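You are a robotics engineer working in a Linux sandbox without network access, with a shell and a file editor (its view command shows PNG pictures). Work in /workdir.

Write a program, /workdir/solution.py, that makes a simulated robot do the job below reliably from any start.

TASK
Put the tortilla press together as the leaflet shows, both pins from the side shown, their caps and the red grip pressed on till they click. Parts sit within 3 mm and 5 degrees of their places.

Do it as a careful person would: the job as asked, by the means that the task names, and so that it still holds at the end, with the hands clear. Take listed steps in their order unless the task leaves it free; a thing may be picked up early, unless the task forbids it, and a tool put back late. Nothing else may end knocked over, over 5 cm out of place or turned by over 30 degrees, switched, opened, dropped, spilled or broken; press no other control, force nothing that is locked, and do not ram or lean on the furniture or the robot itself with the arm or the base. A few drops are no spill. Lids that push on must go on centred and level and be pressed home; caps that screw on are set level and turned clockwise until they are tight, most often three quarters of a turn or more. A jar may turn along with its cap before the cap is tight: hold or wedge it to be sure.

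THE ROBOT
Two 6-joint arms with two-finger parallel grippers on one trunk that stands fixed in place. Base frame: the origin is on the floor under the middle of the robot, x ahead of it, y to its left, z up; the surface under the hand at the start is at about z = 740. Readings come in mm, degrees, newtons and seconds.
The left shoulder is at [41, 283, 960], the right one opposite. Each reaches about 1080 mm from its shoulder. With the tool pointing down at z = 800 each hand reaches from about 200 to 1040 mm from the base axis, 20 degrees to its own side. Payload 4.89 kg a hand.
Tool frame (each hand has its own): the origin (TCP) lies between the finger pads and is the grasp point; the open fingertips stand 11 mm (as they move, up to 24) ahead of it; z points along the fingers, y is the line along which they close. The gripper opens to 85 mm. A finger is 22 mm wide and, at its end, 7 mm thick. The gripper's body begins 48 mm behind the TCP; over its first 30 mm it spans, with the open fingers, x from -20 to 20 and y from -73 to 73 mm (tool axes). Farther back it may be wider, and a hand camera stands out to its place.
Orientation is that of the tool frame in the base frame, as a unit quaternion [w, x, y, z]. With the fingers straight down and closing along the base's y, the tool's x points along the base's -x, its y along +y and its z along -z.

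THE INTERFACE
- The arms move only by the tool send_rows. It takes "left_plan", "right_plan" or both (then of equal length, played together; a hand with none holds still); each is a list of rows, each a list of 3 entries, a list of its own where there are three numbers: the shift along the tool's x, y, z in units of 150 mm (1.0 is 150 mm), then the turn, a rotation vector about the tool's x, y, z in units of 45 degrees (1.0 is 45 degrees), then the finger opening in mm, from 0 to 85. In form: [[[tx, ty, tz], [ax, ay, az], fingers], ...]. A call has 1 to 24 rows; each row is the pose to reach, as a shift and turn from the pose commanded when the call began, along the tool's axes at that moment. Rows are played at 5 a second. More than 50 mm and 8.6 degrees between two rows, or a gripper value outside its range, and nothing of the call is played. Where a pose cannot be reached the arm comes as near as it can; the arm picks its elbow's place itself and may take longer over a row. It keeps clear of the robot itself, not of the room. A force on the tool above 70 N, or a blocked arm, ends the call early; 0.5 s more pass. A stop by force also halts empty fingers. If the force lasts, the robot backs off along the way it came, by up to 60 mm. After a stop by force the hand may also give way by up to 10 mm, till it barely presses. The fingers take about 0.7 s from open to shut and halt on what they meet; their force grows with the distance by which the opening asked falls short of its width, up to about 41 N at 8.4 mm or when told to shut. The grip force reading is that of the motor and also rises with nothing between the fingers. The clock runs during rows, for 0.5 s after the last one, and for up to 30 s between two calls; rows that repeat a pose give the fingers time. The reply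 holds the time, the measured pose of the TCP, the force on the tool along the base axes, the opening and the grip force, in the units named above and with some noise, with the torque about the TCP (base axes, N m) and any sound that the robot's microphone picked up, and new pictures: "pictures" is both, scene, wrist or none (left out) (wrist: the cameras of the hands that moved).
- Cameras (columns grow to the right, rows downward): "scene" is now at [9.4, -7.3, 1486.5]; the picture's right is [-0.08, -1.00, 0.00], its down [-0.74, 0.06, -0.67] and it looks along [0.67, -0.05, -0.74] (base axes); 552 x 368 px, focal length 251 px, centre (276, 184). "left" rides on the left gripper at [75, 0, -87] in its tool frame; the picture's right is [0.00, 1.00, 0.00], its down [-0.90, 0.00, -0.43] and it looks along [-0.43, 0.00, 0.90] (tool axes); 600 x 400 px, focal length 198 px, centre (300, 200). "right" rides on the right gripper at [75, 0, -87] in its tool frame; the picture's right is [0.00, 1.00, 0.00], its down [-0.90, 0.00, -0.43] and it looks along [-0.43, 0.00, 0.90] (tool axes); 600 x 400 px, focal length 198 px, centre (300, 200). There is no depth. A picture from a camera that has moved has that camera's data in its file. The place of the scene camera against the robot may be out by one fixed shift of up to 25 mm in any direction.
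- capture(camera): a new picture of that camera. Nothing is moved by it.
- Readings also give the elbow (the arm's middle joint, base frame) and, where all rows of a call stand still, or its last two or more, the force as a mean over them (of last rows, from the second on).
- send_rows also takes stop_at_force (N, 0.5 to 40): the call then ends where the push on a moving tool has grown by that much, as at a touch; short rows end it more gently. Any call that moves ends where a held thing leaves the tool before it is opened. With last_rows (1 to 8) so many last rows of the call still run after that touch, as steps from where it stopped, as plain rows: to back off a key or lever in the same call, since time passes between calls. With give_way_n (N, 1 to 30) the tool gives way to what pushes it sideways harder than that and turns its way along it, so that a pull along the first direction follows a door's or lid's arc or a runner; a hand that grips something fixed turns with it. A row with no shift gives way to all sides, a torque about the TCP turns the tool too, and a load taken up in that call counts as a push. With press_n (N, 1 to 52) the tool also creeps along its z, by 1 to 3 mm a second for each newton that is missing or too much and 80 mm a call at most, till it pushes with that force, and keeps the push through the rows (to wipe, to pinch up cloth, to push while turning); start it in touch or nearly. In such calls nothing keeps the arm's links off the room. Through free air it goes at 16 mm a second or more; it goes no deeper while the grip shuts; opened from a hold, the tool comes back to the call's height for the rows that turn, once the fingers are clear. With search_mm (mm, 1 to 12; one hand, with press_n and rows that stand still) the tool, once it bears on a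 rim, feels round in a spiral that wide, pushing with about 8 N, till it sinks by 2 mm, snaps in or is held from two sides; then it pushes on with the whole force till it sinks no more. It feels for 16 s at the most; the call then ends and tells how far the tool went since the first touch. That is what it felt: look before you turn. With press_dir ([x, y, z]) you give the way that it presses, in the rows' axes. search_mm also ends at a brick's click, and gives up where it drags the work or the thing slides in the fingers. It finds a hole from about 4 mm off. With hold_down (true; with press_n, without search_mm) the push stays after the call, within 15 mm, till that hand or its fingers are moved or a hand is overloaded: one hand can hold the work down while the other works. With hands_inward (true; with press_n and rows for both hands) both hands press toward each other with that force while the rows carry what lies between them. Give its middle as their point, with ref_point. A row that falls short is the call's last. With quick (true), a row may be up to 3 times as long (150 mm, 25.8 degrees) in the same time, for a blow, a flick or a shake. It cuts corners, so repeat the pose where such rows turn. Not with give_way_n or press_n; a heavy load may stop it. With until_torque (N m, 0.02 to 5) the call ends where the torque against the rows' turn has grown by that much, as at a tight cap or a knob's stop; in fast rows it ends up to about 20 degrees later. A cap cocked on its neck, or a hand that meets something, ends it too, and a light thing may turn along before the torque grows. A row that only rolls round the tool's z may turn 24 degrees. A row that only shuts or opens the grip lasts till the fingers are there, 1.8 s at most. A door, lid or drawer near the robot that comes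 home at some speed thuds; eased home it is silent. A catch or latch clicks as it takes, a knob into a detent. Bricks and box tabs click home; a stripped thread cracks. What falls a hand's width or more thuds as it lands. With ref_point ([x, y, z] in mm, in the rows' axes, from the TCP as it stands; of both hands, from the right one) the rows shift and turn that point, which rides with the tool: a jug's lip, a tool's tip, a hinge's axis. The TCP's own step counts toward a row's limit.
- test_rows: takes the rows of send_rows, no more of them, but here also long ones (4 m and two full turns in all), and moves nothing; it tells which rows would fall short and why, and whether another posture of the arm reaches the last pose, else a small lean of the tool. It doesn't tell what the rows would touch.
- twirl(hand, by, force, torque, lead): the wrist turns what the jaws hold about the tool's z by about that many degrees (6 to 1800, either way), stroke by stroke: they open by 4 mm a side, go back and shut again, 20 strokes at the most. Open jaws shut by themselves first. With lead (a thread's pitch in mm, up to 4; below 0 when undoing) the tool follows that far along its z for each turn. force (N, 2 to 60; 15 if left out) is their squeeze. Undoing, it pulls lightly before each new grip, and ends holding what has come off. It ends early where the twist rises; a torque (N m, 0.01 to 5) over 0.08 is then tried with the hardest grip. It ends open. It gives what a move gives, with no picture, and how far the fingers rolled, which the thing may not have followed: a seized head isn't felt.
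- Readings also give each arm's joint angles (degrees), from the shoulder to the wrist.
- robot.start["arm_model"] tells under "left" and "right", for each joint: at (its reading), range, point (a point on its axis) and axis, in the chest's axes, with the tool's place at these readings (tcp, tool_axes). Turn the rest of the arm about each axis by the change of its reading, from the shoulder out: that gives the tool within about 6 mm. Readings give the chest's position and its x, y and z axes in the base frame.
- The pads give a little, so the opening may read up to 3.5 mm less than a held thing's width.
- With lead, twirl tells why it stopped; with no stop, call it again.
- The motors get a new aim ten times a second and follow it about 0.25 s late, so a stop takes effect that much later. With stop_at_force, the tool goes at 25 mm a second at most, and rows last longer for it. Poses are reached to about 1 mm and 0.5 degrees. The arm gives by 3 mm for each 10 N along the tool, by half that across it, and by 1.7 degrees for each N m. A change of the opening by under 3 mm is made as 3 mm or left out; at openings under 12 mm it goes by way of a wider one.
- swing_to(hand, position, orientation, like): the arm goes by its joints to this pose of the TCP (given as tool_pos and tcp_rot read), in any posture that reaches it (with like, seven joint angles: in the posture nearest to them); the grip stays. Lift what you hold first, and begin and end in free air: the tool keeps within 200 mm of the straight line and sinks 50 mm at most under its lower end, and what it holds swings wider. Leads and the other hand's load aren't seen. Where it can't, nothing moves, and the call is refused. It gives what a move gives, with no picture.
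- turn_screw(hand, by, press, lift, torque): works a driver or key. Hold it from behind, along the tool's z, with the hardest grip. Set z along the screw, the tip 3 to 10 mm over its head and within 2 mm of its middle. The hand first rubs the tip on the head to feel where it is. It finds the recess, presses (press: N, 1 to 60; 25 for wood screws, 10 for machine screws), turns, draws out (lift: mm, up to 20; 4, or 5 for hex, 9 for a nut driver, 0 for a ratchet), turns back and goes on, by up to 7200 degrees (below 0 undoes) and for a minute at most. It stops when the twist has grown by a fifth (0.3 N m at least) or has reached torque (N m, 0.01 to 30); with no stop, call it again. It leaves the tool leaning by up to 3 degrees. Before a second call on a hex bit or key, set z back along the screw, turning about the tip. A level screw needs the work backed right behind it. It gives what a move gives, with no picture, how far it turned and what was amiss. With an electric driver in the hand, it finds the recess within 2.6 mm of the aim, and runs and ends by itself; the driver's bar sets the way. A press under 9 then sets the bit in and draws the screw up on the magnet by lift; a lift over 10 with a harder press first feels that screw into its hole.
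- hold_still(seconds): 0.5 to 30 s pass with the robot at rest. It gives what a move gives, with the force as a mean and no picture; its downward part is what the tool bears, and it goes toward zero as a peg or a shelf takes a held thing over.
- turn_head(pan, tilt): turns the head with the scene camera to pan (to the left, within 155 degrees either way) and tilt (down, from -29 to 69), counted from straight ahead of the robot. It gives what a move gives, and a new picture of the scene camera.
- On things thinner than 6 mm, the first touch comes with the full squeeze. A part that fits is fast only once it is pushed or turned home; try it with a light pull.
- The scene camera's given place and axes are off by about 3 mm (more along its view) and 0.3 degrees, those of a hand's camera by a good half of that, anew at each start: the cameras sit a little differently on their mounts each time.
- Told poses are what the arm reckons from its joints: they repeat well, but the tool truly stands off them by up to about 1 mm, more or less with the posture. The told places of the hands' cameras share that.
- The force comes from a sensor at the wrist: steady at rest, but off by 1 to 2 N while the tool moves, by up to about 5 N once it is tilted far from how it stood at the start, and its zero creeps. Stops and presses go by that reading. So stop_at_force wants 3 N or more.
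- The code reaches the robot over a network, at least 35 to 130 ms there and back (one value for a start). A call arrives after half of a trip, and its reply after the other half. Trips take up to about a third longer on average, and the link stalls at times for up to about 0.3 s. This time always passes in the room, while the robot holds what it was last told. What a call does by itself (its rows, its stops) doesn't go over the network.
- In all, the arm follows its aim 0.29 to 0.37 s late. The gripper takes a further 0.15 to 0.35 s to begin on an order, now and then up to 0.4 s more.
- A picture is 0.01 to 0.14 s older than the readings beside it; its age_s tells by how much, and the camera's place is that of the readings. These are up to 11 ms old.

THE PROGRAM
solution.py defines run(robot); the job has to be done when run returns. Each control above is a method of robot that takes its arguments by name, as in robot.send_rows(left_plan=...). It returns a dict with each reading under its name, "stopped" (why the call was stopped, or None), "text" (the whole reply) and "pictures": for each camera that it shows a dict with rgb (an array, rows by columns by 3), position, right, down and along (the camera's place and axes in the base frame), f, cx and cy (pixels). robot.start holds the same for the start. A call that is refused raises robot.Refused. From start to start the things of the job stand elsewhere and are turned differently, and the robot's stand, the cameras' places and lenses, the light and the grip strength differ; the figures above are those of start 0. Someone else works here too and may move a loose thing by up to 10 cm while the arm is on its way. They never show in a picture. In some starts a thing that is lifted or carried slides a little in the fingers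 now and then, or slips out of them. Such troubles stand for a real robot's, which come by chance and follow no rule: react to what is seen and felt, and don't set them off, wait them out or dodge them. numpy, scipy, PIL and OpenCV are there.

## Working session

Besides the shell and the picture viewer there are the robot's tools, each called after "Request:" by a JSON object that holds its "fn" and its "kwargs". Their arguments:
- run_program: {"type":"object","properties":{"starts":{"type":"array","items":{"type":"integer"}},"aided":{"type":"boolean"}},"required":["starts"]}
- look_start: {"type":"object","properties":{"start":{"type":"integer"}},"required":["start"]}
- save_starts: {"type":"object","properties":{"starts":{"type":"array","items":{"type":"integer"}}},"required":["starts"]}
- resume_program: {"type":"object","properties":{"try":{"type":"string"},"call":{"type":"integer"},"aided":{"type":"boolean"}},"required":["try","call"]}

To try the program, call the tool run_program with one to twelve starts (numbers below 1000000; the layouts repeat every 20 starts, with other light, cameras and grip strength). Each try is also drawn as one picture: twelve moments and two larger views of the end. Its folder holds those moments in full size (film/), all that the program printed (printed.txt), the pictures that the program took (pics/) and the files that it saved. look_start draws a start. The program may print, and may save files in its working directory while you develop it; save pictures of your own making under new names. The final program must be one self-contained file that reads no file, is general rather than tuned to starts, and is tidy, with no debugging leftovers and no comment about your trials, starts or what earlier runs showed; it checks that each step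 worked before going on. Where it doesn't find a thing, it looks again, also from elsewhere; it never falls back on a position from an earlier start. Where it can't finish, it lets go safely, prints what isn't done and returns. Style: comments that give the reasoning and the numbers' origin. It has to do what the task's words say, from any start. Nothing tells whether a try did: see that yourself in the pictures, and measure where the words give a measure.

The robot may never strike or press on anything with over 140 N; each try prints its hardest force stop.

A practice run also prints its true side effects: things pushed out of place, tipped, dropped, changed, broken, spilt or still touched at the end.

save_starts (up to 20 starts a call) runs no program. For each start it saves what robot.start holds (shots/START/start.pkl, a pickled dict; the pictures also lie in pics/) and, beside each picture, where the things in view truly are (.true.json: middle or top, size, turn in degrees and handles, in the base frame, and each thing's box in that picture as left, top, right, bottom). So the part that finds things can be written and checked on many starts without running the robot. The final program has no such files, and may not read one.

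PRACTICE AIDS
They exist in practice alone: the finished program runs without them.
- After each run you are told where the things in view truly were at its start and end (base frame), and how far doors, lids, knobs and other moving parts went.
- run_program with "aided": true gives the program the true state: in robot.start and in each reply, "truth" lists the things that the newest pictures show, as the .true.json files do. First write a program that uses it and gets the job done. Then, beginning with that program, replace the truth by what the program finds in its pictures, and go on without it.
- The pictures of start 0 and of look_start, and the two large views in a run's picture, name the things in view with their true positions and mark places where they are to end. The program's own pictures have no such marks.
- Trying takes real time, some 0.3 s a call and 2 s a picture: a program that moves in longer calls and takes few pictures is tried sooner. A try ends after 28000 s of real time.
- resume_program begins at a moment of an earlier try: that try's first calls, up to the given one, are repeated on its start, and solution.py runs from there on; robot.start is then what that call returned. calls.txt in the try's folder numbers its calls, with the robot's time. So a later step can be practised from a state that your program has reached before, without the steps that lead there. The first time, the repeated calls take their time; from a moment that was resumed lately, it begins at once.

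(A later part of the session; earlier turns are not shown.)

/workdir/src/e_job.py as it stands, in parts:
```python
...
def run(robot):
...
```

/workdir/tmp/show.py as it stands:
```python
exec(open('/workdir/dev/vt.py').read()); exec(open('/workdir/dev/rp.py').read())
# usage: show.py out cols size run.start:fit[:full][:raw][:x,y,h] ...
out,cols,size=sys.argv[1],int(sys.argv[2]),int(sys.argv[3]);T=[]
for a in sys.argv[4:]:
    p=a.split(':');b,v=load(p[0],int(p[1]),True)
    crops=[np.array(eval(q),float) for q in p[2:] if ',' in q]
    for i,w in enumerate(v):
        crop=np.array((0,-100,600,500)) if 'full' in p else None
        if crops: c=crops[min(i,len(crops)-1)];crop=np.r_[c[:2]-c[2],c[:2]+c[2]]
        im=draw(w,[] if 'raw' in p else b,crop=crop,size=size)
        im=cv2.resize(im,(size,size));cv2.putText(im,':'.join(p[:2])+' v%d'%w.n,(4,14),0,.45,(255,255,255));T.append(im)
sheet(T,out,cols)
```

Request:
{"fn": "run_program", "kwargs": {"starts": [40,41,42,43,44,45,46,47,48,49,50,51], "aided": true}}

```text
start 40: the program ran to its end; ended at 997 s after 505 calls; force stops 0; side effects: none; picture: runs/023_start40/film.png
truly, at the start (base frame, mm): press base middle [723.0, -45.0, 774.0], turned -83.0 degrees; press plate middle [723.0, 216.0, 753.0], turned 17.0 degrees; press lever middle [581.0, -316.0, 762.0], turned -19.0 degrees; hinge pin middle [788.0, -255.0, 755.0], turned -99.0 degrees; hinge pin middle [838.0, -263.0, 755.0], turned -99.0 degrees; lever grip middle [785.0, -377.0, 752.0], turned 147.0 degrees; pin cap middle [548.0, 320.0, 748.0], turned 114.0 degrees; pin cap middle [773.0, 411.0, 748.0], turned 65.0 degrees; narrow drying board middle [579.0, -323.0, 747.0], turned -109.0 degrees; pin rest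 middle [813.0, -259.0, 746.0], turned -99.0 degrees
truly, at the end (base frame, mm): press base middle [550.0, -5.0, 774.0], turned -85.0 degrees; press plate middle [535.0, -7.0, 776.0], turned -85.0 degrees; press lever middle [548.0, -5.0, 797.0], turned -85.0 degrees; hinge pin middle [450.0, -17.0, 772.0], turned -33.0 degrees; hinge pin middle [650.0, 1.0, 797.0], turned -174.0 degrees; lever grip middle [451.0, -14.0, 797.0], turned -52.0 degrees; pin cap middle [447.0, 17.0, 773.0], turned -168.0 degrees; pin cap middle [647.0, 34.0, 797.0], turned -175.0 degrees; narrow drying board middle [579.0, -323.0, 747.0], turned -109.0 degrees; pin rest middle [813.0, -259.0, 746.0], turned -99.0 degrees
132s Looking again: [test] dropped the plate.
315s Looking again: [test] dropped the plate's cap.
486s Looking again: [test] dropped the lever.
581s Looking again: [test] dropped the lever's pin.
734s Looking again: [test] dropped the lever's cap.
997s The press is put together.

start 41: the program ran to its end; ended at 535 s after 299 calls; force stops 0; side effects: none; picture: runs/023_start41/film.png
truly, at the start (base frame, mm): press base middle [578.0, -109.0, 774.0], turned 90.0 degrees; press plate middle [689.0, 187.0, 753.0], turned 62.0 degrees; press lever middle [551.0, -355.0, 762.0], turned -10.0 degrees; hinge pin middle [668.0, -315.0, 755.0], turned -102.0 degrees; hinge pin middle [717.0, -325.0, 755.0], turned -102.0 degrees; lever grip middle [832.0, -324.0, 752.0], turned 160.0 degrees; pin cap middle [574.0, 347.0, 748.0], turned 92.0 degrees; pin cap middle [745.0, 343.0, 748.0], turned 53.0 degrees; narrow drying board middle [549.0, -363.0, 747.0], turned -100.0 degrees; pin rest middle [692.0, -320.0, 746.0], turned -102.0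 degrees; instruction leaflet middle [958.0, 266.0, 873.0], turned -89.0 degrees
truly, at the end (base frame, mm): press base middle [535.0, -21.0, 774.0], turned -89.0 degrees; press plate middle [620.0, 101.0, 767.0], turned 0.0 degrees; press lever middle [551.0, -355.0, 762.0], turned -10.0 degrees; hinge pin middle [668.0, -315.0, 755.0], turned -102.0 degrees; hinge pin middle [717.0, -325.0, 755.0], turned -102.0 degrees; lever grip middle [832.0, -324.0, 752.0], turned 160.0 degrees; pin cap middle [574.0, 347.0, 748.0], turned 92.0 degrees; pin cap middle [745.0, 343.0, 748.0], turned 53.0 degrees; narrow drying board middle [549.0, -363.0, 747.0], turned -100.0 degrees; pin rest middle [692.0, -320.0, 746.0], turned -102.0 degrees
242s Looking again: [test] dropped the plate.
279s Looking again: the plate is not where it was.
316s Looking again: the plate is not where it was.
352s Looking again: the plate is not where it was.
389s Looking again: the plate is not where it was.
426s Looking again: the plate is not where it was.
462s Looking again: the plate is not where it was.
499s Looking again: the plate is not where it was.
535s Not done: plate, plate's pin, plate's cap, lever, lever's pin, lever's cap, grip.

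start 42: the program ran to its end; ended at 849 s after 466 calls; force stops 0; side effects: none; picture: runs/023_start42/film.png
truly, at the start (base frame, mm): press base middle [588.0, 11.0, 774.0], turned -78.0 degrees; press plate middle [608.0, 243.0, 753.0], turned -101.0 degrees; press lever middle [671.0, -275.0, 762.0], turned 6.0 degrees; hinge pin middle [842.0, -74.0, 755.0], turned -54.0 degrees; hinge pin middle [882.0, -45.0, 755.0], turned -54.0 degrees; lever grip middle [906.0, -265.0, 752.0], turned 175.0 degrees; pin cap middle [559.0, 396.0, 748.0], turned 122.0 degrees; pin cap middle [675.0, 440.0, 748.0], turned 127.0 degrees; narrow drying board middle [672.0, -283.0, 747.0], turned -84.0 degrees
truly, at the end (base frame, mm): press base middle [536.0, 3.0, 774.0], turned -88.0 degrees; press plate middle [523.0, 3.0, 776.0], turned -89.0 degrees; press lever middle [535.0, 3.0, 797.0], turned -89.0 degrees; hinge pin middle [483.0, -82.0, 746.0], turned 157.0 degrees; hinge pin middle [437.0, -2.0, 772.0], turned -175.0 degrees; lever grip middle [906.0, -265.0, 752.0], turned 175.0 degrees; pin cap middle [436.0, 31.0, 772.0], turned 0.0 degrees; narrow drying board middle [672.0, -283.0, 747.0], turned -84.0 degrees
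97s Looking again: [test] dropped the plate.
156s Looking again: [test] dropped the plate's pin.
303s Looking again: [test] dropped the plate's cap.
489s Looking again: no pin is in sight.
519s Looking again: no pin is in sight.
579s Looking again: no pin is in sight.
607s Looking again: no pin is in sight.
667s Looking again: no pin is in sight.
696s Looking again: no pin is in sight.
754s Looking again: no pin is in sight.
785s Looking again: no pin is in sight.
849s Not done: lever, lever's pin, lever's cap, grip.

start 43: the program ran to its end; ended at 1699 s after 935 calls; force stops 0; side effects: none; picture: runs/023_start43/film.png
truly, at the start (base frame, mm): press base middle [812.0, -115.0, 774.0], turned -95.0 degrees; press plate middle [666.0, 180.0, 753.0], turned -29.0 degrees; press lever middle [567.0, -363.0, 762.0], turned 19.0 degrees; hinge pin middle [834.0, -279.0, 755.0], turned -121.0 degrees; hinge pin middle [877.0, -305.0, 755.0], turned -121.0 degrees; lever grip middle [734.0, -368.0, 752.0], turned -180.0 degrees; pin cap middle [732.0, 375.0, 748.0], turned 58.0 degrees; pin cap middle [782.0, 371.0, 748.0], turned 124.0 degrees; narrow drying board middle [569.0, -370.0, 747.0], turned -71.0 degrees; pin rest middle [855.0, -292.0, 746.0], turned -121.0 degrees; instruction leaflet middle [917.0, 310.0, 873.0], turned -91.0 degrees
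truly, at the end (base frame, mm): press base middle [567.0, -44.0, 774.0], turned -92.0 degrees; press plate middle [631.0, 95.0, 765.0], turned -41.0 degrees; press lever middle [565.0, -40.0, 789.0], turned -93.0 degrees; hinge pin middle [667.0, -49.0, 797.0], turned -2.0 degrees; hinge pin middle [467.0, -42.0, 772.0], turned -11.0 degrees; lever grip middle [466.0, -22.0, 795.0], turned 72.0 degrees; pin cap middle [668.0, -16.0, 797.0], turned -4.0 degrees; narrow drying board middle [569.0, -370.0, 747.0], turned -71.0 degrees; pin rest middle [856.0, -292.0, 746.0], turned -121.0 degrees; instruction leaflet middle [917.0, 310.0, 873.0], turned -91.0 degrees
175s Looking again: [test] dropped the plate.
319s Looking again: [test] dropped the plate's cap.
449s Looking again: the fingers missed the plate.
484s Looking again: the fingers missed the plate.
519s Looking again: the fingers missed the plate.
554s Looking again: the fingers missed the plate.
588s Looking again: the fingers missed the plate.
685s Looking again: [test] dropped the lever's pin.
837s Looking again: [test] dropped the lever's cap.
996s Looking again: [test] dropped the grip.
1104s Looking again: no grip is in sight.
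1137s Looking again: the grip lies too near the press.
1165s Looking again: the base is not where it was.
1196s Looking again: the base is not where it was.
1331s Looking again: the left hand did not get where it should.
1440s Looking again: no grip is in sight.
1473s Looking again: the grip lies too near the press.
1525s Looking again: the fingers met something at the base.
1554s Looking again: the base is not where it was.
1582s Looking again: the base is not where it was.
1600s Looking again: no base is in sight.
1632s Looking again: the base is not where it was.
1668s Looking again: the fingers met something at the base.
1685s Looking again: no base is in sight.
1699s Not done: plate, plate's pin, grip.

start 44: the program ran to its end; ended at 1175 s after 647 calls; force stops 0; side effects: none; picture: runs/023_start44/film.png
truly, at the start (base frame, mm): press base middle [691.0, -24.0, 774.0], turned -63.0 degrees; press plate middle [497.0, 219.0, 753.0], turned 100.0 degrees; press lever middle [610.0, -338.0, 762.0], turned 19.0 degrees; hinge pin middle [792.0, -246.0, 755.0], turned -90.0 degrees; hinge pin middle [842.0, -246.0, 755.0], turned -90.0 degrees; lever grip middle [846.0, -412.0, 752.0], turned 157.0 degrees; pin cap middle [733.0, 353.0, 748.0], turned 94.0 degrees; pin cap middle [579.0, 351.0, 748.0], turned 118.0 degrees; narrow drying board middle [613.0, -346.0, 747.0], turned -71.0 degrees; instruction leaflet middle [890.0, 353.0, 873.0], turned -94.0 degrees; pin rest middle [817.0, -246.0, 746.0], turned -90.0 degrees
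truly, at the end (base frame, mm): press base middle [521.0, -22.0, 774.0], turned -86.0 degrees; press plate middle [507.0, -22.0, 776.0], turned -86.0 degrees; press lever middle [538.0, -73.0, 778.0], turned -107.0 degrees; hinge pin middle [422.0, -31.0, 772.0], turned -175.0 degrees; hinge pin middle [842.0, -246.0, 755.0], turned -87.0 degrees; lever grip middle [846.0, -412.0, 752.0], turned 157.0 degrees; pin cap middle [730.0, 207.0, 748.0], turned -24.0 degrees; pin cap middle [420.0, 3.0, 772.0], turned -175.0 degrees; narrow drying board middle [613.0, -345.0, 747.0], turned -71.0 degrees; pin rest middle [817.0, -246.0, 746.0], turned -90.0 degrees; instruction leaflet middle [890.0, 353.0, 873.0], turned -94.0 degrees
19s Looking again: no base is in sight.
177s Looking again: [test] dropped the plate.
217s Looking again: the fingers met something at the plate.
256s Looking again: the fingers met something at the plate.
296s Looking again: the fingers met something at the plate.
477s Looking again: [test] dropped the plate's cap.
632s Looking again: [test] dropped the lever.
669s Looking again: the lever lies too near the press.
699s Looking again: the base is not where it was.
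730s Looking again: the base is not where it was.
761s Looking again: the base is not where it was.
793s Looking again: the base is not where it was.
825s Looking again: the base is not where it was.
855s Looking again: the base is not where it was.
886s Looking again: the base is not where it was.
917s Looking again: the base is not where it was.
948s Looking again: the base is not where it was.
979s Looking again: the base is not where it was.
1009s Looking again: the base is not where it was.
1040s Looking again: the base is not where it was.
1071s Looking again: the base is not where it was.
1101s Looking again: the base is not where it was.
1132s Looking again: the base is not where it was.
1163s Looking again: the base is not where it was.
1175s Not done: lever, lever's pin, lever's cap, grip.

start 45: the program ran to its end; ended at 474 s after 273 calls; force stops 0; side effects: none; picture: runs/023_start45/film.png
truly, at the start (base frame, mm): press base middle [622.0, -87.0, 774.0], turned 73.0 degrees; press plate middle [712.0, 160.0, 753.0], turned -165.0 degrees; press lever middle [507.0, -344.0, 762.0], turned -25.0 degrees; hinge pin middle [871.0, -173.0, 755.0], turned -105.0 degrees; hinge pin middle [920.0, -186.0, 755.0], turned -105.0 degrees; lever grip middle [786.0, -378.0, 752.0], turned 149.0 degrees; pin cap middle [528.0, 271.0, 748.0], turned 60.0 degrees; pin cap middle [587.0, 368.0, 748.0], turned 69.0 degrees; narrow drying board middle [503.0, -351.0, 747.0], turned -115.0 degrees
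truly, at the end (base frame, mm): press base middle [536.0, -26.0, 774.0], turned -85.0 degrees; press plate middle [549.0, -14.0, 799.0], turned -95.0 degrees; press lever middle [507.0, -344.0, 762.0], turned -25.0 degrees; hinge pin middle [871.0, -173.0, 755.0], turned -105.0 degrees; hinge pin middle [920.0, -186.0, 755.0], turned -105.0 degrees; lever grip middle [786.0, -378.0, 752.0], turned 149.0 degrees; pin cap middle [528.0, 271.0, 748.0], turned 60.0 degrees; narrow drying board middle [503.0, -351.0, 747.0], turned -115.0 degrees
229s Looking again: [test] dropped the plate.
261s Looking again: the plate is not where it was.
290s Looking again: no plate is in sight.
319s Looking again: no plate is in sight.
349s Looking again: no plate is in sight.
379s Looking again: no plate is in sight.
408s Looking again: no plate is in sight.
438s Looking again: no plate is in sight.
474s Not done: plate, plate's pin, plate's cap, lever, lever's pin, lever's cap, grip.

start 46: the program ran to its end; ended at 782 s after 441 calls; force stops 0; side effects: none; picture: runs/023_start46/film.png
truly, at the start (base frame, mm): press base middle [595.0, -7.0, 774.0], turned 95.0 degrees; press plate middle [652.0, 236.0, 753.0], turned -161.0 degrees; press lever middle [488.0, -281.0, 762.0], turned 18.0 degrees; hinge pin middle [725.0, -214.0, 755.0], turned -65.0 degrees; hinge pin middle [770.0, -193.0, 755.0], turned -65.0 degrees; lever grip middle [630.0, -360.0, 752.0], turned -168.0 degrees; pin cap middle [561.0, 422.0, 748.0], turned 121.0 degrees; pin cap middle [697.0, 416.0, 748.0], turned 106.0 degrees; narrow drying board middle [490.0, -288.0, 747.0], turned -72.0 degrees; pin rest middle [748.0, -203.0, 746.0], turned -65.0 degrees
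truly, at the end (base frame, mm): press base middle [481.0, 2.0, 774.0], turned -84.0 degrees; press plate middle [540.0, 151.0, 765.0], turned -132.0 degrees; press lever middle [488.0, -281.0, 762.0], turned 18.0 degrees; hinge pin middle [725.0, -214.0, 755.0], turned -65.0 degrees; hinge pin middle [770.0, -193.0, 755.0], turned -65.0 degrees; lever grip middle [630.0, -360.0, 752.0], turned -168.0 degrees; pin cap middle [561.0, 422.0, 748.0], turned 121.0 degrees; pin cap middle [697.0, 416.0, 748.0], turned 106.0 degrees; narrow drying board middle [490.0, -288.0, 747.0], turned -72.0 degrees; pin rest middle [748.0, -203.0, 746.0], turned -65.0 degrees; instruction leaflet middle [915.0, 288.0, 873.0], turned -83.0 degrees
134s Looking again: the fingers missed the base.
320s Looking again: [test] dropped the plate.
355s Looking again: the plate is not where it was.
390s Looking again: the plate is not where it was.
427s Looking again: the plate is not where it was.
463s Looking again: the plate is not where it was.
498s Looking again: the plate is not where it was.
534s Looking again: the plate is not where it was.
567s Looking again: the plate lies too near the press.
592s Looking again: the base is not where it was.
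618s Looking again: the base is not where it was.
644s Looking again: the base is not where it was.
668s Looking again: the base is not where it was.
695s Looking again: the base is not where it was.
782s Not done: plate, plate's pin, plate's cap, lever, lever's pin, lever's cap, grip.

start 47: the program ran to its end; ended at 1600 s after 828 calls; force stops 0; side effects: none; picture: runs/023_start47/film.png
truly, at the start (base frame, mm): press base middle [655.0, -88.0, 774.0], turned 0.0 degrees; press plate middle [652.0, 168.0, 753.0], turned -106.0 degrees; press lever middle [499.0, -330.0, 762.0], turned 3.0 degrees; hinge pin middle [639.0, -272.0, 755.0], turned -115.0 degrees; hinge pin middle [684.0, -293.0, 755.0], turned -115.0 degrees; lever grip middle [694.0, -427.0, 752.0], turned 168.0 degrees; pin cap middle [671.0, 381.0, 748.0], turned 94.0 degrees; pin cap middle [703.0, 322.0, 748.0], turned 65.0 degrees; pin rest middle [662.0, -283.0, 746.0], turned -115.0 degrees; narrow drying board middle [499.0, -337.0, 747.0], turned -87.0 degrees; instruction leaflet middle [892.0, 127.0, 873.0], turned -92.0 degrees
truly, at the end (base frame, mm): press base middle [479.0, 52.0, 774.0], turned -88.0 degrees; press plate middle [622.0, 137.0, 753.0], turned -103.0 degrees; press lever middle [476.0, 51.0, 789.0], turned -87.0 degrees; hinge pin middle [379.0, 45.0, 772.0], turned -178.0 degrees; hinge pin middle [579.0, 53.0, 797.0], turned 1.0 degrees; lever grip middle [376.0, 67.0, 795.0], turned -178.0 degrees; narrow drying board middle [501.0, -335.0, 747.0], turned -88.0 degrees; pin rest middle [662.0, -283.0, 746.0], turned -115.0 degrees
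249s Looking again: [test] dropped the plate.
402s Looking again: [test] dropped the plate's cap.
604s Looking again: [test] dropped the lever's pin.
911s Looking again: [test] dropped the grip.
1021s Looking again: no grip is in sight.
1056s Looking again: the grip lies too near the press.
1252s Looking again: no grip is in sight.
1287s Looking again: the grip lies too near the press.
1412s Looking again: the grip lies too near the press.
1600s Not done: plate, grip.

start 48: the program ran to its end; ended at 653 s after 370 calls; force stops 0; side effects: none; picture: runs/023_start48/film.png
truly, at the start (base frame, mm): press base middle [623.0, -3.0, 774.0], turned 92.0 degrees; press plate middle [556.0, 233.0, 753.0], turned -27.0 degrees; press lever middle [558.0, -278.0, 762.0], turned -19.0 degrees; hinge pin middle [725.0, -195.0, 755.0], turned -63.0 degrees; hinge pin middle [770.0, -172.0, 755.0], turned -63.0 degrees; lever grip middle [728.0, -300.0, 752.0], turned -174.0 degrees; pin cap middle [708.0, 311.0, 748.0], turned 112.0 degrees; pin cap middle [734.0, 270.0, 748.0], turned 66.0 degrees; instruction leaflet middle [890.0, 162.0, 873.0], turned -85.0 degrees; narrow drying board middle [555.0, -285.0, 747.0], turned -109.0 degrees; pin rest middle [748.0, -184.0, 746.0], turned -63.0 degrees
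truly, at the end (base frame, mm): press base middle [477.0, -37.0, 774.0], turned -87.0 degrees; press plate middle [492.0, 98.0, 767.0], turned -82.0 degrees; press lever middle [558.0, -278.0, 762.0], turned -19.0 degrees; hinge pin middle [725.0, -195.0, 755.0], turned -63.0 degrees; hinge pin middle [770.0, -172.0, 755.0], turned -63.0 degrees; lever grip middle [728.0, -300.0, 752.0], turned -174.0 degrees; pin cap middle [708.0, 311.0, 748.0], turned 112.0 degrees; pin cap middle [734.0, 270.0, 748.0], turned 66.0 degrees; narrow drying board middle [555.0, -285.0, 747.0], turned -109.0 degrees; pin rest middle [748.0, -184.0, 746.0], turned -63.0 degrees
18s Looking again: no base is in sight.
39s Looking again: no base is in sight.
167s Looking again: the fingers missed the base.
320s Looking again: [test] dropped the plate.
355s Looking again: the plate is not where it was.
388s Looking again: the plate lies too near the press.
476s Looking again: the plate is not where it was.
512s Looking again: the plate is not where it was.
547s Looking again: the plate is not where it was.
584s Looking again: the plate is not where it was.
619s Looking again: the plate is not where it was.
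653s Not done: plate, plate's pin, plate's cap, lever, lever's pin, lever's cap, grip.

start 49: the program ran to its end; ended at 928 s after 516 calls; force stops 0; side effects: none; picture: runs/023_start49/film.png
truly, at the start (base frame, mm): press base middle [618.0, -39.0, 774.0], turned 65.0 degrees; press plate middle [749.0, 201.0, 753.0], turned -82.0 degrees; press lever middle [649.0, -374.0, 762.0], turned -6.0 degrees; hinge pin middle [820.0, -196.0, 755.0], turned -127.0 degrees; hinge pin middle [860.0, -227.0, 755.0], turned -127.0 degrees; lever grip middle [921.0, -341.0, 752.0], turned 176.0 degrees; pin cap middle [567.0, 311.0, 748.0], turned 63.0 degrees; pin cap middle [890.0, 335.0, 748.0], turned 63.0 degrees; narrow drying board middle [648.0, -381.0, 747.0], turned -96.0 degrees; pin rest middle [840.0, -211.0, 746.0], turned -127.0 degrees; instruction leaflet middle [1024.0, 255.0, 873.0], turned -88.0 degrees
truly, at the end (base frame, mm): press base middle [537.0, -9.0, 774.0], turned -86.0 degrees; press plate middle [523.0, -10.0, 776.0], turned -86.0 degrees; press lever middle [540.0, -45.0, 781.0], turned 139.0 degrees; hinge pin middle [438.0, -19.0, 772.0], turned 3.0 degrees; hinge pin middle [860.0, -227.0, 755.0], turned -125.0 degrees; lever grip middle [921.0, -341.0, 752.0], turned 176.0 degrees; pin cap middle [436.0, 15.0, 773.0], turned 2.0 degrees; narrow drying board middle [648.0, -381.0, 747.0], turned -96.0 degrees; pin rest middle [840.0, -211.0, 746.0], turned -127.0 degrees
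215s Looking again: [test] dropped the plate.
298s Looking again: [test] dropped the plate's pin.
453s Looking again: [test] dropped the plate's cap.
606s Looking again: [test] dropped the lever.
646s Looking again: the fingers met something at the plate.
674s Looking again: no lever is in sight.
702s Looking again: no lever is in sight.
737s Looking again: the lever is not where it was.
767s Looking again: the lever is not where it was.
795s Looking again: no lever is in sight.
832s Looking again: the fingers met something at the plate.
863s Looking again: the lever is not where it was.
894s Looking again: the lever is not where it was.
928s Not done: lever, lever's pin, lever's cap, grip.

start 50: the program ran to its end; ended at 584 s after 343 calls; force stops 0; side effects: none; picture: runs/023_start50/film.png
truly, at the start (base frame, mm): press base middle [853.0, -110.0, 774.0], turned 97.0 degrees; press plate middle [743.0, 180.0, 753.0], turned -43.0 degrees; press lever middle [565.0, -261.0, 762.0], turned 13.0 degrees; hinge pin middle [790.0, -276.0, 755.0], turned -106.0 degrees; hinge pin middle [838.0, -290.0, 755.0], turned -106.0 degrees; lever grip middle [714.0, -418.0, 752.0], turned 161.0 degrees; pin cap middle [710.0, 352.0, 748.0], turned 63.0 degrees; pin cap middle [874.0, 338.0, 748.0], turned 73.0 degrees; narrow drying board middle [567.0, -269.0, 747.0], turned -77.0 degrees; pin rest middle [814.0, -283.0, 746.0], turned -106.0 degrees; instruction leaflet middle [1028.0, 239.0, 873.0], turned -88.0 degrees
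truly, at the end (base frame, mm): press base middle [536.0, 36.0, 774.0], turned -93.0 degrees; press plate middle [643.0, 131.0, 767.0], turned -67.0 degrees; press lever middle [565.0, -261.0, 762.0], turned 13.0 degrees; hinge pin middle [790.0, -276.0, 755.0], turned -106.0 degrees; hinge pin middle [838.0, -290.0, 755.0], turned -106.0 degrees; lever grip middle [714.0, -418.0, 752.0], turned 161.0 degrees; pin cap middle [710.0, 352.0, 748.0], turned 63.0 degrees; pin cap middle [874.0, 338.0, 748.0], turned 73.0 degrees; narrow drying board middle [567.0, -269.0, 747.0], turned -77.0 degrees; pin rest middle [814.0, -283.0, 746.0], turned -106.0 degrees
308s Looking again: [test] dropped the plate.
342s Looking again: the plate is not where it was.
377s Looking again: the plate is not where it was.
410s Looking again: the plate is not where it was.
446s Looking again: the plate is not where it was.
480s Looking again: the plate is not where it was.
514s Looking again: the plate is not where it was.
550s Looking again: the plate is not where it was.
584s Not done: plate, plate's pin, plate's cap, lever, lever's pin, lever's cap, grip.

start 51: the program ran to its end; ended at 743 s after 410 calls; force stops 0; side effects: none; picture: runs/023_start51/film.png
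truly, at the start (base frame, mm): press base middle [581.0, -6.0, 774.0], turned -103.0 degrees; press plate middle [617.0, 251.0, 753.0], turned -165.0 degrees; press lever middle [538.0, -260.0, 762.0], turned 21.0 degrees; hinge pin middle [767.0, -174.0, 755.0], turned -89.0 degrees; hinge pin middle [817.0, -173.0, 755.0], turned -89.0 degrees; lever grip middle [760.0, -333.0, 752.0], turned 168.0 degrees; pin cap middle [490.0, 454.0, 748.0], turned 66.0 degrees; pin cap middle [703.0, 409.0, 748.0], turned 64.0 degrees; narrow drying board middle [540.0, -267.0, 747.0], turned -69.0 degrees; instruction leaflet middle [869.0, 275.0, 873.0], turned -86.0 degrees; pin rest middle [792.0, -174.0, 746.0], turned -89.0 degrees
truly, at the end (base frame, mm): press base middle [524.0, 22.0, 774.0], turned -94.0 degrees; press plate middle [565.0, 147.0, 767.0], turned -131.0 degrees; press lever middle [538.0, -260.0, 762.0], turned 21.0 degrees; hinge pin middle [424.0, 26.0, 772.0], turned -4.0 degrees; hinge pin middle [817.0, -173.0, 755.0], turned -87.0 degrees; lever grip middle [760.0, -333.0, 752.0], turned 168.0 degrees; pin cap middle [492.0, 465.0, 748.0], turned -24.0 degrees; narrow drying board middle [540.0, -267.0, 747.0], turned -69.0 degrees; instruction leaflet middle [869.0, 275.0, 873.0], turned -86.0 degrees; pin rest middle [792.0, -174.0, 746.0], turned -89.0 degrees
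100s Looking again: [test] dropped the plate.
136s Looking again: the plate is not where it was.
173s Looking again: the plate is not where it was.
321s Looking again: [test] dropped the plate's cap.
458s Looking again: the fingers missed the plate.
494s Looking again: the fingers missed the plate.
530s Looking again: the fingers missed the plate.
566s Looking again: the fingers missed the plate.
602s Looking again: the fingers missed the plate.
637s Looking again: the fingers missed the plate.
673s Looking again: the fingers missed the plate.
709s Looking again: the fingers missed the plate.
743s Not done: plate, lever, lever's pin, lever's cap, grip.
```

```bash
cd /workdir; for s in 43 47 51; do echo "--- $s"; grep -A8 "DROP plate row" runs/023_start$s/log.txt | cut -c1-200; done; grep -h DROP runs/023_*/log.txt | wc -l
```

```text
--- 43
  DROP plate row 5 of 13 [574.   33.2 855.4]
Looking again: [test] dropped the plate.
  fit 39 inspect [28, 29] base 0.82 e [ 0.6  0.1 -0.2] -0.1 t0 | plate 0.35 e [ -86.4 -123.     9.3] -38.7 t8
  off plate [1.1 0.1]
== ('slide_on', "plate's pin") 202s #114 cpu 8
  recognise 25 1.08 pin 0.00 e [ 2.7 -2.4  0. ] -10.1 t90
  recognise 27 1.17 pin 0.00 e [-1.2 -2.5  0. ] 1.7 t90
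  recognise 30 1.32 pin 0.00 e [ 1.3  0.1 -8.6] -1.7 t90
  refine 62 [30, 31] pin 0.75 e [-1.4 -0.1  0. ] 0.0 t90 [74 51]
--- 47
  DROP plate row 3 of 12 [565.4  60.1 854.9]
Looking again: [test] dropped the plate.
  fit 48 inspect [33, 34] base 0.88 e [ 1.9  0.4 -0.2] -0.3 t0 | plate 0.38 e [-144.3 -156.8   23.3] 14.8 t0
  off plate [0.4 0.3]
== ('slide_on', "plate's pin") 277s #148 cpu 10
  recognise 30 1.13 pin 0.00 e [ 4.9 -2.1 -8.6] 1.3 t90
  recognise 32 1.55 pin 0.00 e [-0.  -1.5  0. ] 0.5 t90
  recognise 35 1.49 pin 0.00 e [ 0.7 -0.8 -0. ] 0.3 t90
  refine 65 [35, 36] pin 0.87 e [ 0.3 -1.1  0.1] -0.0 t90 [87 70]
--- 51
  DROP plate row 7 of 14 [534.9  45.6 855.7]
Looking again: [test] dropped the plate.
  fit 30 inspect [22, 23] base 0.82 e [0.8 0.2 0.2] 0.1 t0 | plate 0.28 e [ -54.2 -124.3    9.7] 37.2 t11
  off
== ('lay_in', 'plate') 128s #72 cpu 6
  recognise 18 1.08 plate 0.00 e [ 10.8  -1.9 -13.5] -26.5 t11
  recognise 19 1.19 plate 0.00 e [ -7.2 -24.    9.4] -6.5 t11
  recognise 24 0.91 plate 0.00 e [ 15.7  -8.1 -13.5] -22.8 t11
  refine 45 [24, 25] plate 0.16 e [  8.6  -1.  -13.4] -25.7 t11 [16 15]
31
```

```bash
cd /workdir && python tmp/show.py tmp/a.png 4 420 23.43:39:full 23.47:48:full 23.51:30:full 23.51:45:full
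```

```text
(no output)
```

View /workdir/tmp/a.png

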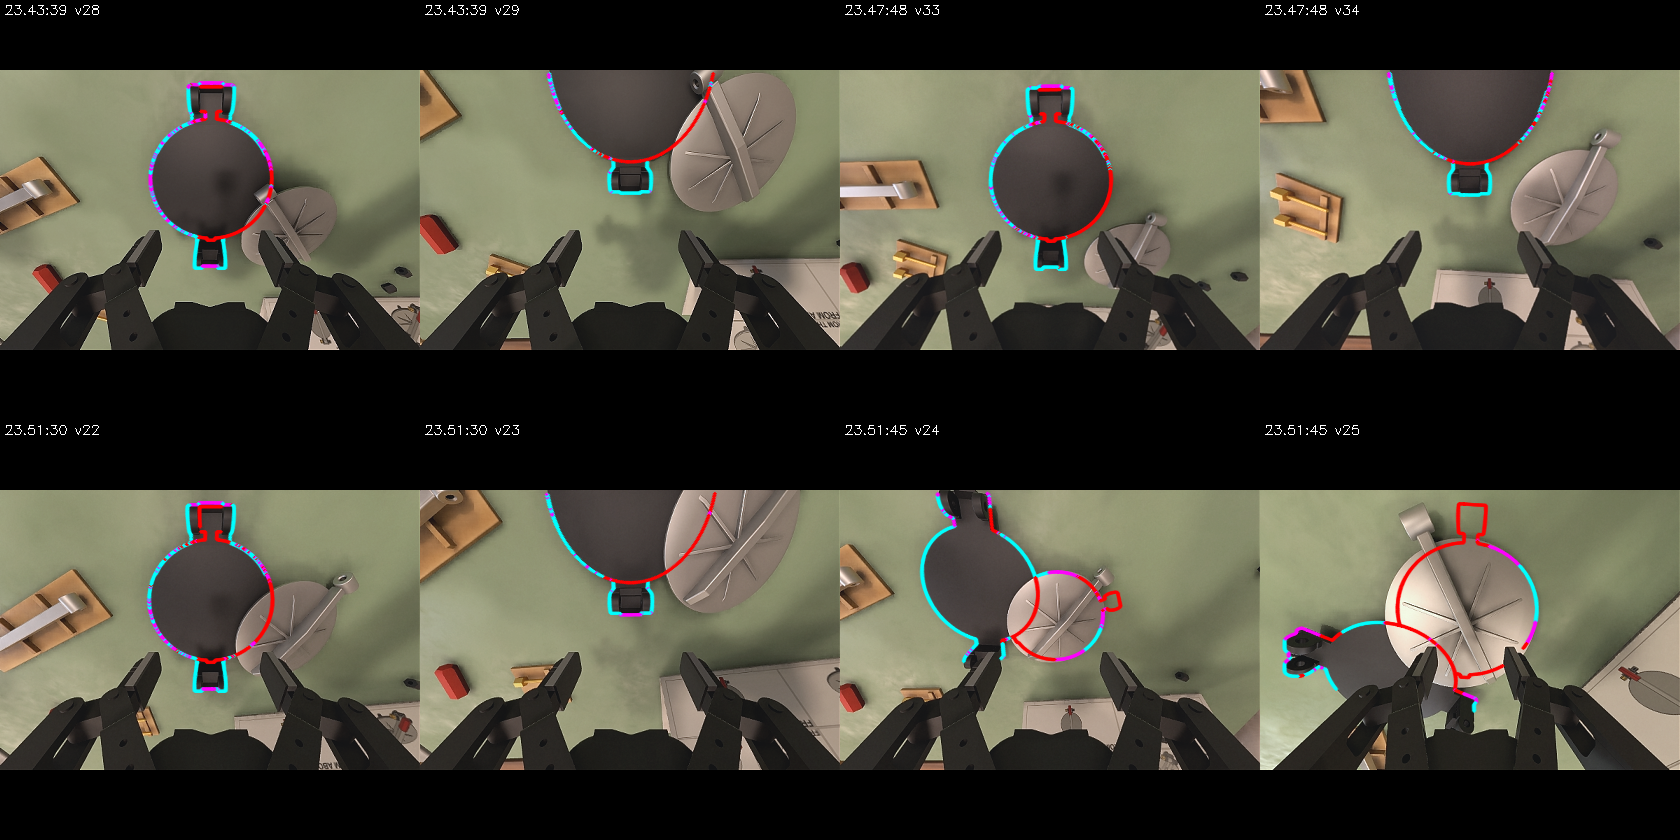

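```bash
cd /workdir && for s in 44 49; do echo "--- $s"; grep -A26 "DROP lever row" runs/023_start$s/log.txt | grep -v "^  off" | cut -c1-230; done
```

```text
--- 44
  DROP lever row 29 of 36 [537.5 -29.3 854.6]
Looking again: [test] dropped the lever.
  fit 227 inspect [88, 89] base 0.57 e [ 1.2 -0.1 -0.1] -0.3 t0 | plate 0.87 e [ 0.9 -0.4  0.4] -0.6 t0 | pin 0.82 e [-0.2  0.1  0.8] 89.4 t90 | cap 0.86 e [ 0.1 -0.4  0.9] -91.4 t90 | lever 0.09 e [-18.7  51.   18.8] 20.6 t84
== ('lay_in', 'lever') 664s #348 cpu 35
  recognise 84 1.16 lever 0.00 e [  7.1 -21.7 -29.8] 4.0 t84
  recognise 85 1.11 lever 0.00 e [  1.7   3.1 -16. ] -1.0 t84
  recognise 86 0.76 lever 0.00 e [351.4 214.2 -16. ] -173.1 t84
  recognise 87 0.72 lever 0.00 e [315.3 216.1 -29.7] 11.9 t84
  recognise 90 1.10 lever 0.00 e [ 12.8  -0.1 -29.7] -0.1 t84
Looking again: the lever lies too near the press.
  recognise 91 1.22 plate 0.00 e [ 1.3 -5.2  0.5] 19.0 t0
  recognise 92 1.24 plate 0.00 e [ 3.  -6.   0.5] 26.7 t0
  work place [580 105 740] from [521.2 -21.3 740. ] -59.26136407753842
  fit 244 inspect [95, 96] base 0.01 e [ 1.   0.7 -0.2] 26.2 t0 | plate 0.79 e [ 2.4 -5.7  0.3] 25.3 t0 | pin 0.00 e [ 14.2 -43.1   0.8] 116.0 t90 | cap 0.19 e [ -0.1 -48.7   0.8] -64.9 t90 | lever 0.01 e [-18.1  50.4  18.8] 47.2 
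Looking again: the base is not where it was.
  recognise 97 1.18 plate 0.00 e [ 1.1 -5.3  0.5] 20.4 t0
  recognise 98 1.23 plate 0.00 e [ 2.8 -5.2  0.5] 24.2 t0
  work place [580 105 740] from [521.2 -21.1 740. ] -61.84343975537896
  fit 253 inspect [101, 102] base 0.01 e [ 1.2  0.5 -0.1] 26.1 t0 | plate 0.80 e [ 2.4 -5.8  0.4] 25.0 t0 | pin 0.00 e [ 14.2 -43.2   0.9] 115.9 t90 | cap 0.19 e [  0.1 -48.7   0.9] -64.9 t90 | lever 0.01 e [-18.   50.2  18.9] 47.
Looking again: the base is not where it was.
  recognise 103 1.16 plate 0.00 e [ 4.6 -8.7  0.5] 39.8 t0
  recognise 104 1.23 plate 0.00 e [ 2.3 -5.3  0.5] 25.0 t0
  work place [595 105 740] from [520.7 -21.  740. ] -60.966315112238554
  fit 262 inspect [107, 108] base 0.01 e [ 1.3  0.3 -0.1] 26.1 t0 | plate 0.78 e [ 2.5 -6.1  0.4] 25.5 t0 | pin 0.00 e [ 14.3 -43.4   0.9] 115.9 t90 | cap 0.19 e [  0.3 -48.8   0.9] -65.0 t90 | lever 0.01 e [-17.8  49.9  18.9] 47.
Looking again: the base is not where it was.
  recognise 109 1.21 plate 0.00 e [ 1.7 -5.8  0.5] 24.1 t0
--- 49
  DROP lever row 36 of 40 [550.9  -9.1 843.8]
Looking again: [test] dropped the lever.
  fit 219 inspect [73, 74] base 0.56 e [ 0.3  0.1 -0.3] -0.4 t0 | plate 0.85 e [0.3 1.  0.2] -1.2 t0 | pin 0.44 e [-1.2  0.8  0.7] -89.0 t90 | cap 0.94 e [-0.6  0.4 -0.2] 91.5 t90 | lever 0.03 e [-5.3 36.5 15.7] 133.4 t86
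== ('centre', 'plate') 636s #338 cpu 31
   646s #341 play l [536.8  -9.4 812.5] F [0.5 0.4 0. ] gap 40.3 TOUCH 
Looking again: the fingers met something at the plate.
  fit 220 inspect [79, 80] base 0.56 e [ 0.3  0.2 -0.3] -0.4 t0 | plate 0.84 e [0.3 1.  0.2] -0.9 t0 | pin 0.46 e [-1.1  0.8  0.7] -89.0 t90 | cap 0.94 e [-0.7  0.6 -0.3] 91.4 t90 | lever 0.12 e [-5.7 35.7 15.7] 134.3 t86
== ('lay_in', 'lever') 672s #358 cpu 32
  recognise 76 0.71 lever 0.00 e [-233.8 -476.3  -32.8] 40.8 t86
  recognise 78 0.79 lever 0.00 e [396.1 176.9 -32.8] -137.0 t86
Looking again: no lever is in sight.
  fit 225 inspect [85, 86] base 0.54 e [ 0.4  0.2 -0.3] -0.3 t0 | plate 0.85 e [0.4 1.2 0.2] -0.9 t0 | pin 0.42 e [-1.1  0.9  0.8] -89.0 t90 | cap 0.92 e [-0.4  0.7 -0.2] 91.6 t90 | lever 0.09 e [-5.4 35.9 15.7] 134.3 t86
== ('lay_in', 'lever') 700s #376 cpu 34
Looking again: no lever is in sight.
  fit 226 inspect [91, 92] base 0.55 e [ 0.3  0.2 -0.2] -0.3 t0 | plate 0.84 e [0.3 1.1 0.3] -0.7 t0 | pin 0.43 e [-1.2  0.9  0.8] -89.0 t90 | cap 0.94 e [-0.7  0.6 -0.2] 91.5 t90 | lever 0.12 e [-5.5 35.8 15.8] 134.3 t86
== ('lay_in', 'lever') 730s #394 cpu 35
  recognise 88 1.04 lever 0.00 e [-228.4 -424.4  -19. ] -138.9 t86
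  recognise 89 0.85 lever 0.00 e [389.1 201.1 -19. ] 42.5 t86
  recognise 90 0.89 lever 0.00 e [389.3 188.6 -19. ] 42.3 t86
  recognise 93 0.00 
Looking again: the lever is not where it was.
  fit 235 inspect [98, 99] base 0.56 e [ 0.4  0.  -0.2] -0.3 t0 | plate 0.85 e [0.4 0.6 0.3] 0.3 t0 | pin 0.49 e [-1.   0.7  0.8] -89.1 t90 | cap 0.92 e [-0.5  0.3 -0.1] 91.6 t90 | lever 0.09 e [-5.4 34.8 15.8] 134.7 t86
```

```bash
cd /workdir && cat > tmp/sh.py <<'E'
import cv2,numpy as np,sys
# usage: sh.py cols scale run.start:n,n,...
ims=[]
for a in sys.argv[3:]:
    r,ns=a.split(':'); r,s=r.split('.')
    for n in ns.split(','):
        i=cv2.imread('/workdir/runs/%03d_start%s/v%03d.png'%(int(r),s,int(n))); i=cv2.resize(i,None,fx=float(sys.argv[2]),fy=float(sys.argv[2]),interpolation=cv2.INTER_AREA if float(sys.argv[2])<1 else cv2.INTER_CUBIC)
        cv2.putText(i,'%s.%s v%s'%(r,s,n),(4,14),0,.5,(255,255,255)); ims.append(i)
c=int(sys.argv[1]); ims+=[ims[0]*0]*(-len(ims)%c)
cv2.imwrite('/workdir/tmp/a.png',np.vstack([np.hstack(ims[i:i+c]) for i in range(0,len(ims),c)]))
E
grep -n "DROP\|Looking" runs/023_start42/log.txt | head -5 | cut -c1-100;  grep -n -A12 "DROP grip" runs/023_start47/log.txt | cut -c1-200 | grep -v "  off"; grep -A3 "DROP plate row" runs/023_start45/log.txt | cut -c1-200; grep -m3 -A3 "no pin" runs/023_start42/log.txt | cut -c1-120 | head -4
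```

```text
20:  DROP plate row 10 of 12 [536.5   2.8 821.2]
21:Looking again: [test] dropped the plate.
32:  DROP plate's pin row 10 of 17 [ 449.6 -113.2  855.6]
33:Looking again: [test] dropped the plate's pin.
62:  DROP plate's cap row 11 of 18 [436.2  62.6 855.4]
162:  DROP grip row 11 of 20 [373.8 -80.9 855.9]
163-Looking again: [test] dropped the grip.
164-  fit 281 inspect [94, 95] base 0.75 e [-0.2 -0.3 -0.2] -0.2 t0 | plate 0.48 e [-145.2 -156.4   23.2] 11.3 t0 | pin 0.72 e [-0.3 -0.4  0.8] 90.2 t90 | cap 0.85 e [-0.4  0.3  0.8] 89.7 t90 | lever 
165-  fit 282 inspect [94, 95] base 0.75 e [-0.2 -0.3 -0.2] -0.2 t0 | plate 0.47 e [-145.2 -156.4   23.2] 11.3 t0 | pin 0.72 e [-0.3 -0.5  0.8] 90.2 t90 | cap 0.84 e [-0.4  0.3  0.8] 89.7 t90 | lever 
166-  fit 283 inspect [94, 95] base 0.75 e [-0.2 -0.3 -0.2] -0.2 t0 | plate 0.45 e [-145.2 -156.4   23.2] 11.3 t0 | pin 0.67 e [-0.3 -0.5  0.8] 90.2 t90 | cap 0.84 e [-0.4  0.3  0.8] 89.7 t90 | lever 
168-== ('slide_on', 'grip') 943s #465 cpu 46
169-  recognise 91 1.82 grip 0.00 e [ 0.6 -1.  -7.5] -89.8 t90
170-  recognise 96 1.78 grip 0.00 e [ 2.1 -0.6 -7.4] -89.7 t90
171-  refine 288 [96, 97] grip 0.88 e [ 2.3 -0.7 -7.3] -89.8 t90 [87 76]
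172-  fit 290 find [97] grip 0.83 e [ 2.1 -0.8 -7.3] -89.8 t90
173-   956s #472 play r [ 467.6 -215.5  769.9] F [-0.4  0.   0.1] gap 42.4  
174-  fit 292 sight [98, 99] grip 0.84 e [0.1 0.7 0. ] -89.5 t90 | base 0.67 e [-0.   0.3  0.1] -1.0 t0 | plate 0.20 e [-146.4 -154.3   23.5] 10.6 t0 | pin 0.85 e [-0.1  1.   1.1] 89.5 t90 | cap 0.05 
  DROP plate row 11 of 15 [536.1 -25.6 834.3]
Looking again: [test] dropped the plate.
  fit 46 inspect [32, 33] base 0.39 e [ 1.6  0.3 -0.5] 0.1 t0 | plate 0.12 e [-25.  -12.8 -23. ] 10.0 t15
  off
Looking again: no pin is in sight.
  fit 229 inspect [67, 68] base 0.57 e [ 1.5  0.1 -0.4] -0.4 t0 | plate 0.94 e [0.4 0.2 0.1] -0.0 t0 | pin 0.65 e [-0.1 
  off plate [1.5 0.1] plate's pin [0.2 1. ] plate's cap [0.3 0.3] lever [0.3 1.9]
== ('slide_on', "lever's pin") 518s #272 cpu 32
```

```bash
cd /workdir && python tmp/sh.py 3 0.9 23.44:88,89,90 23.49:73,74,75 23.45:32,33,34 23.42:67,68,63
```

```text
(no output)
```

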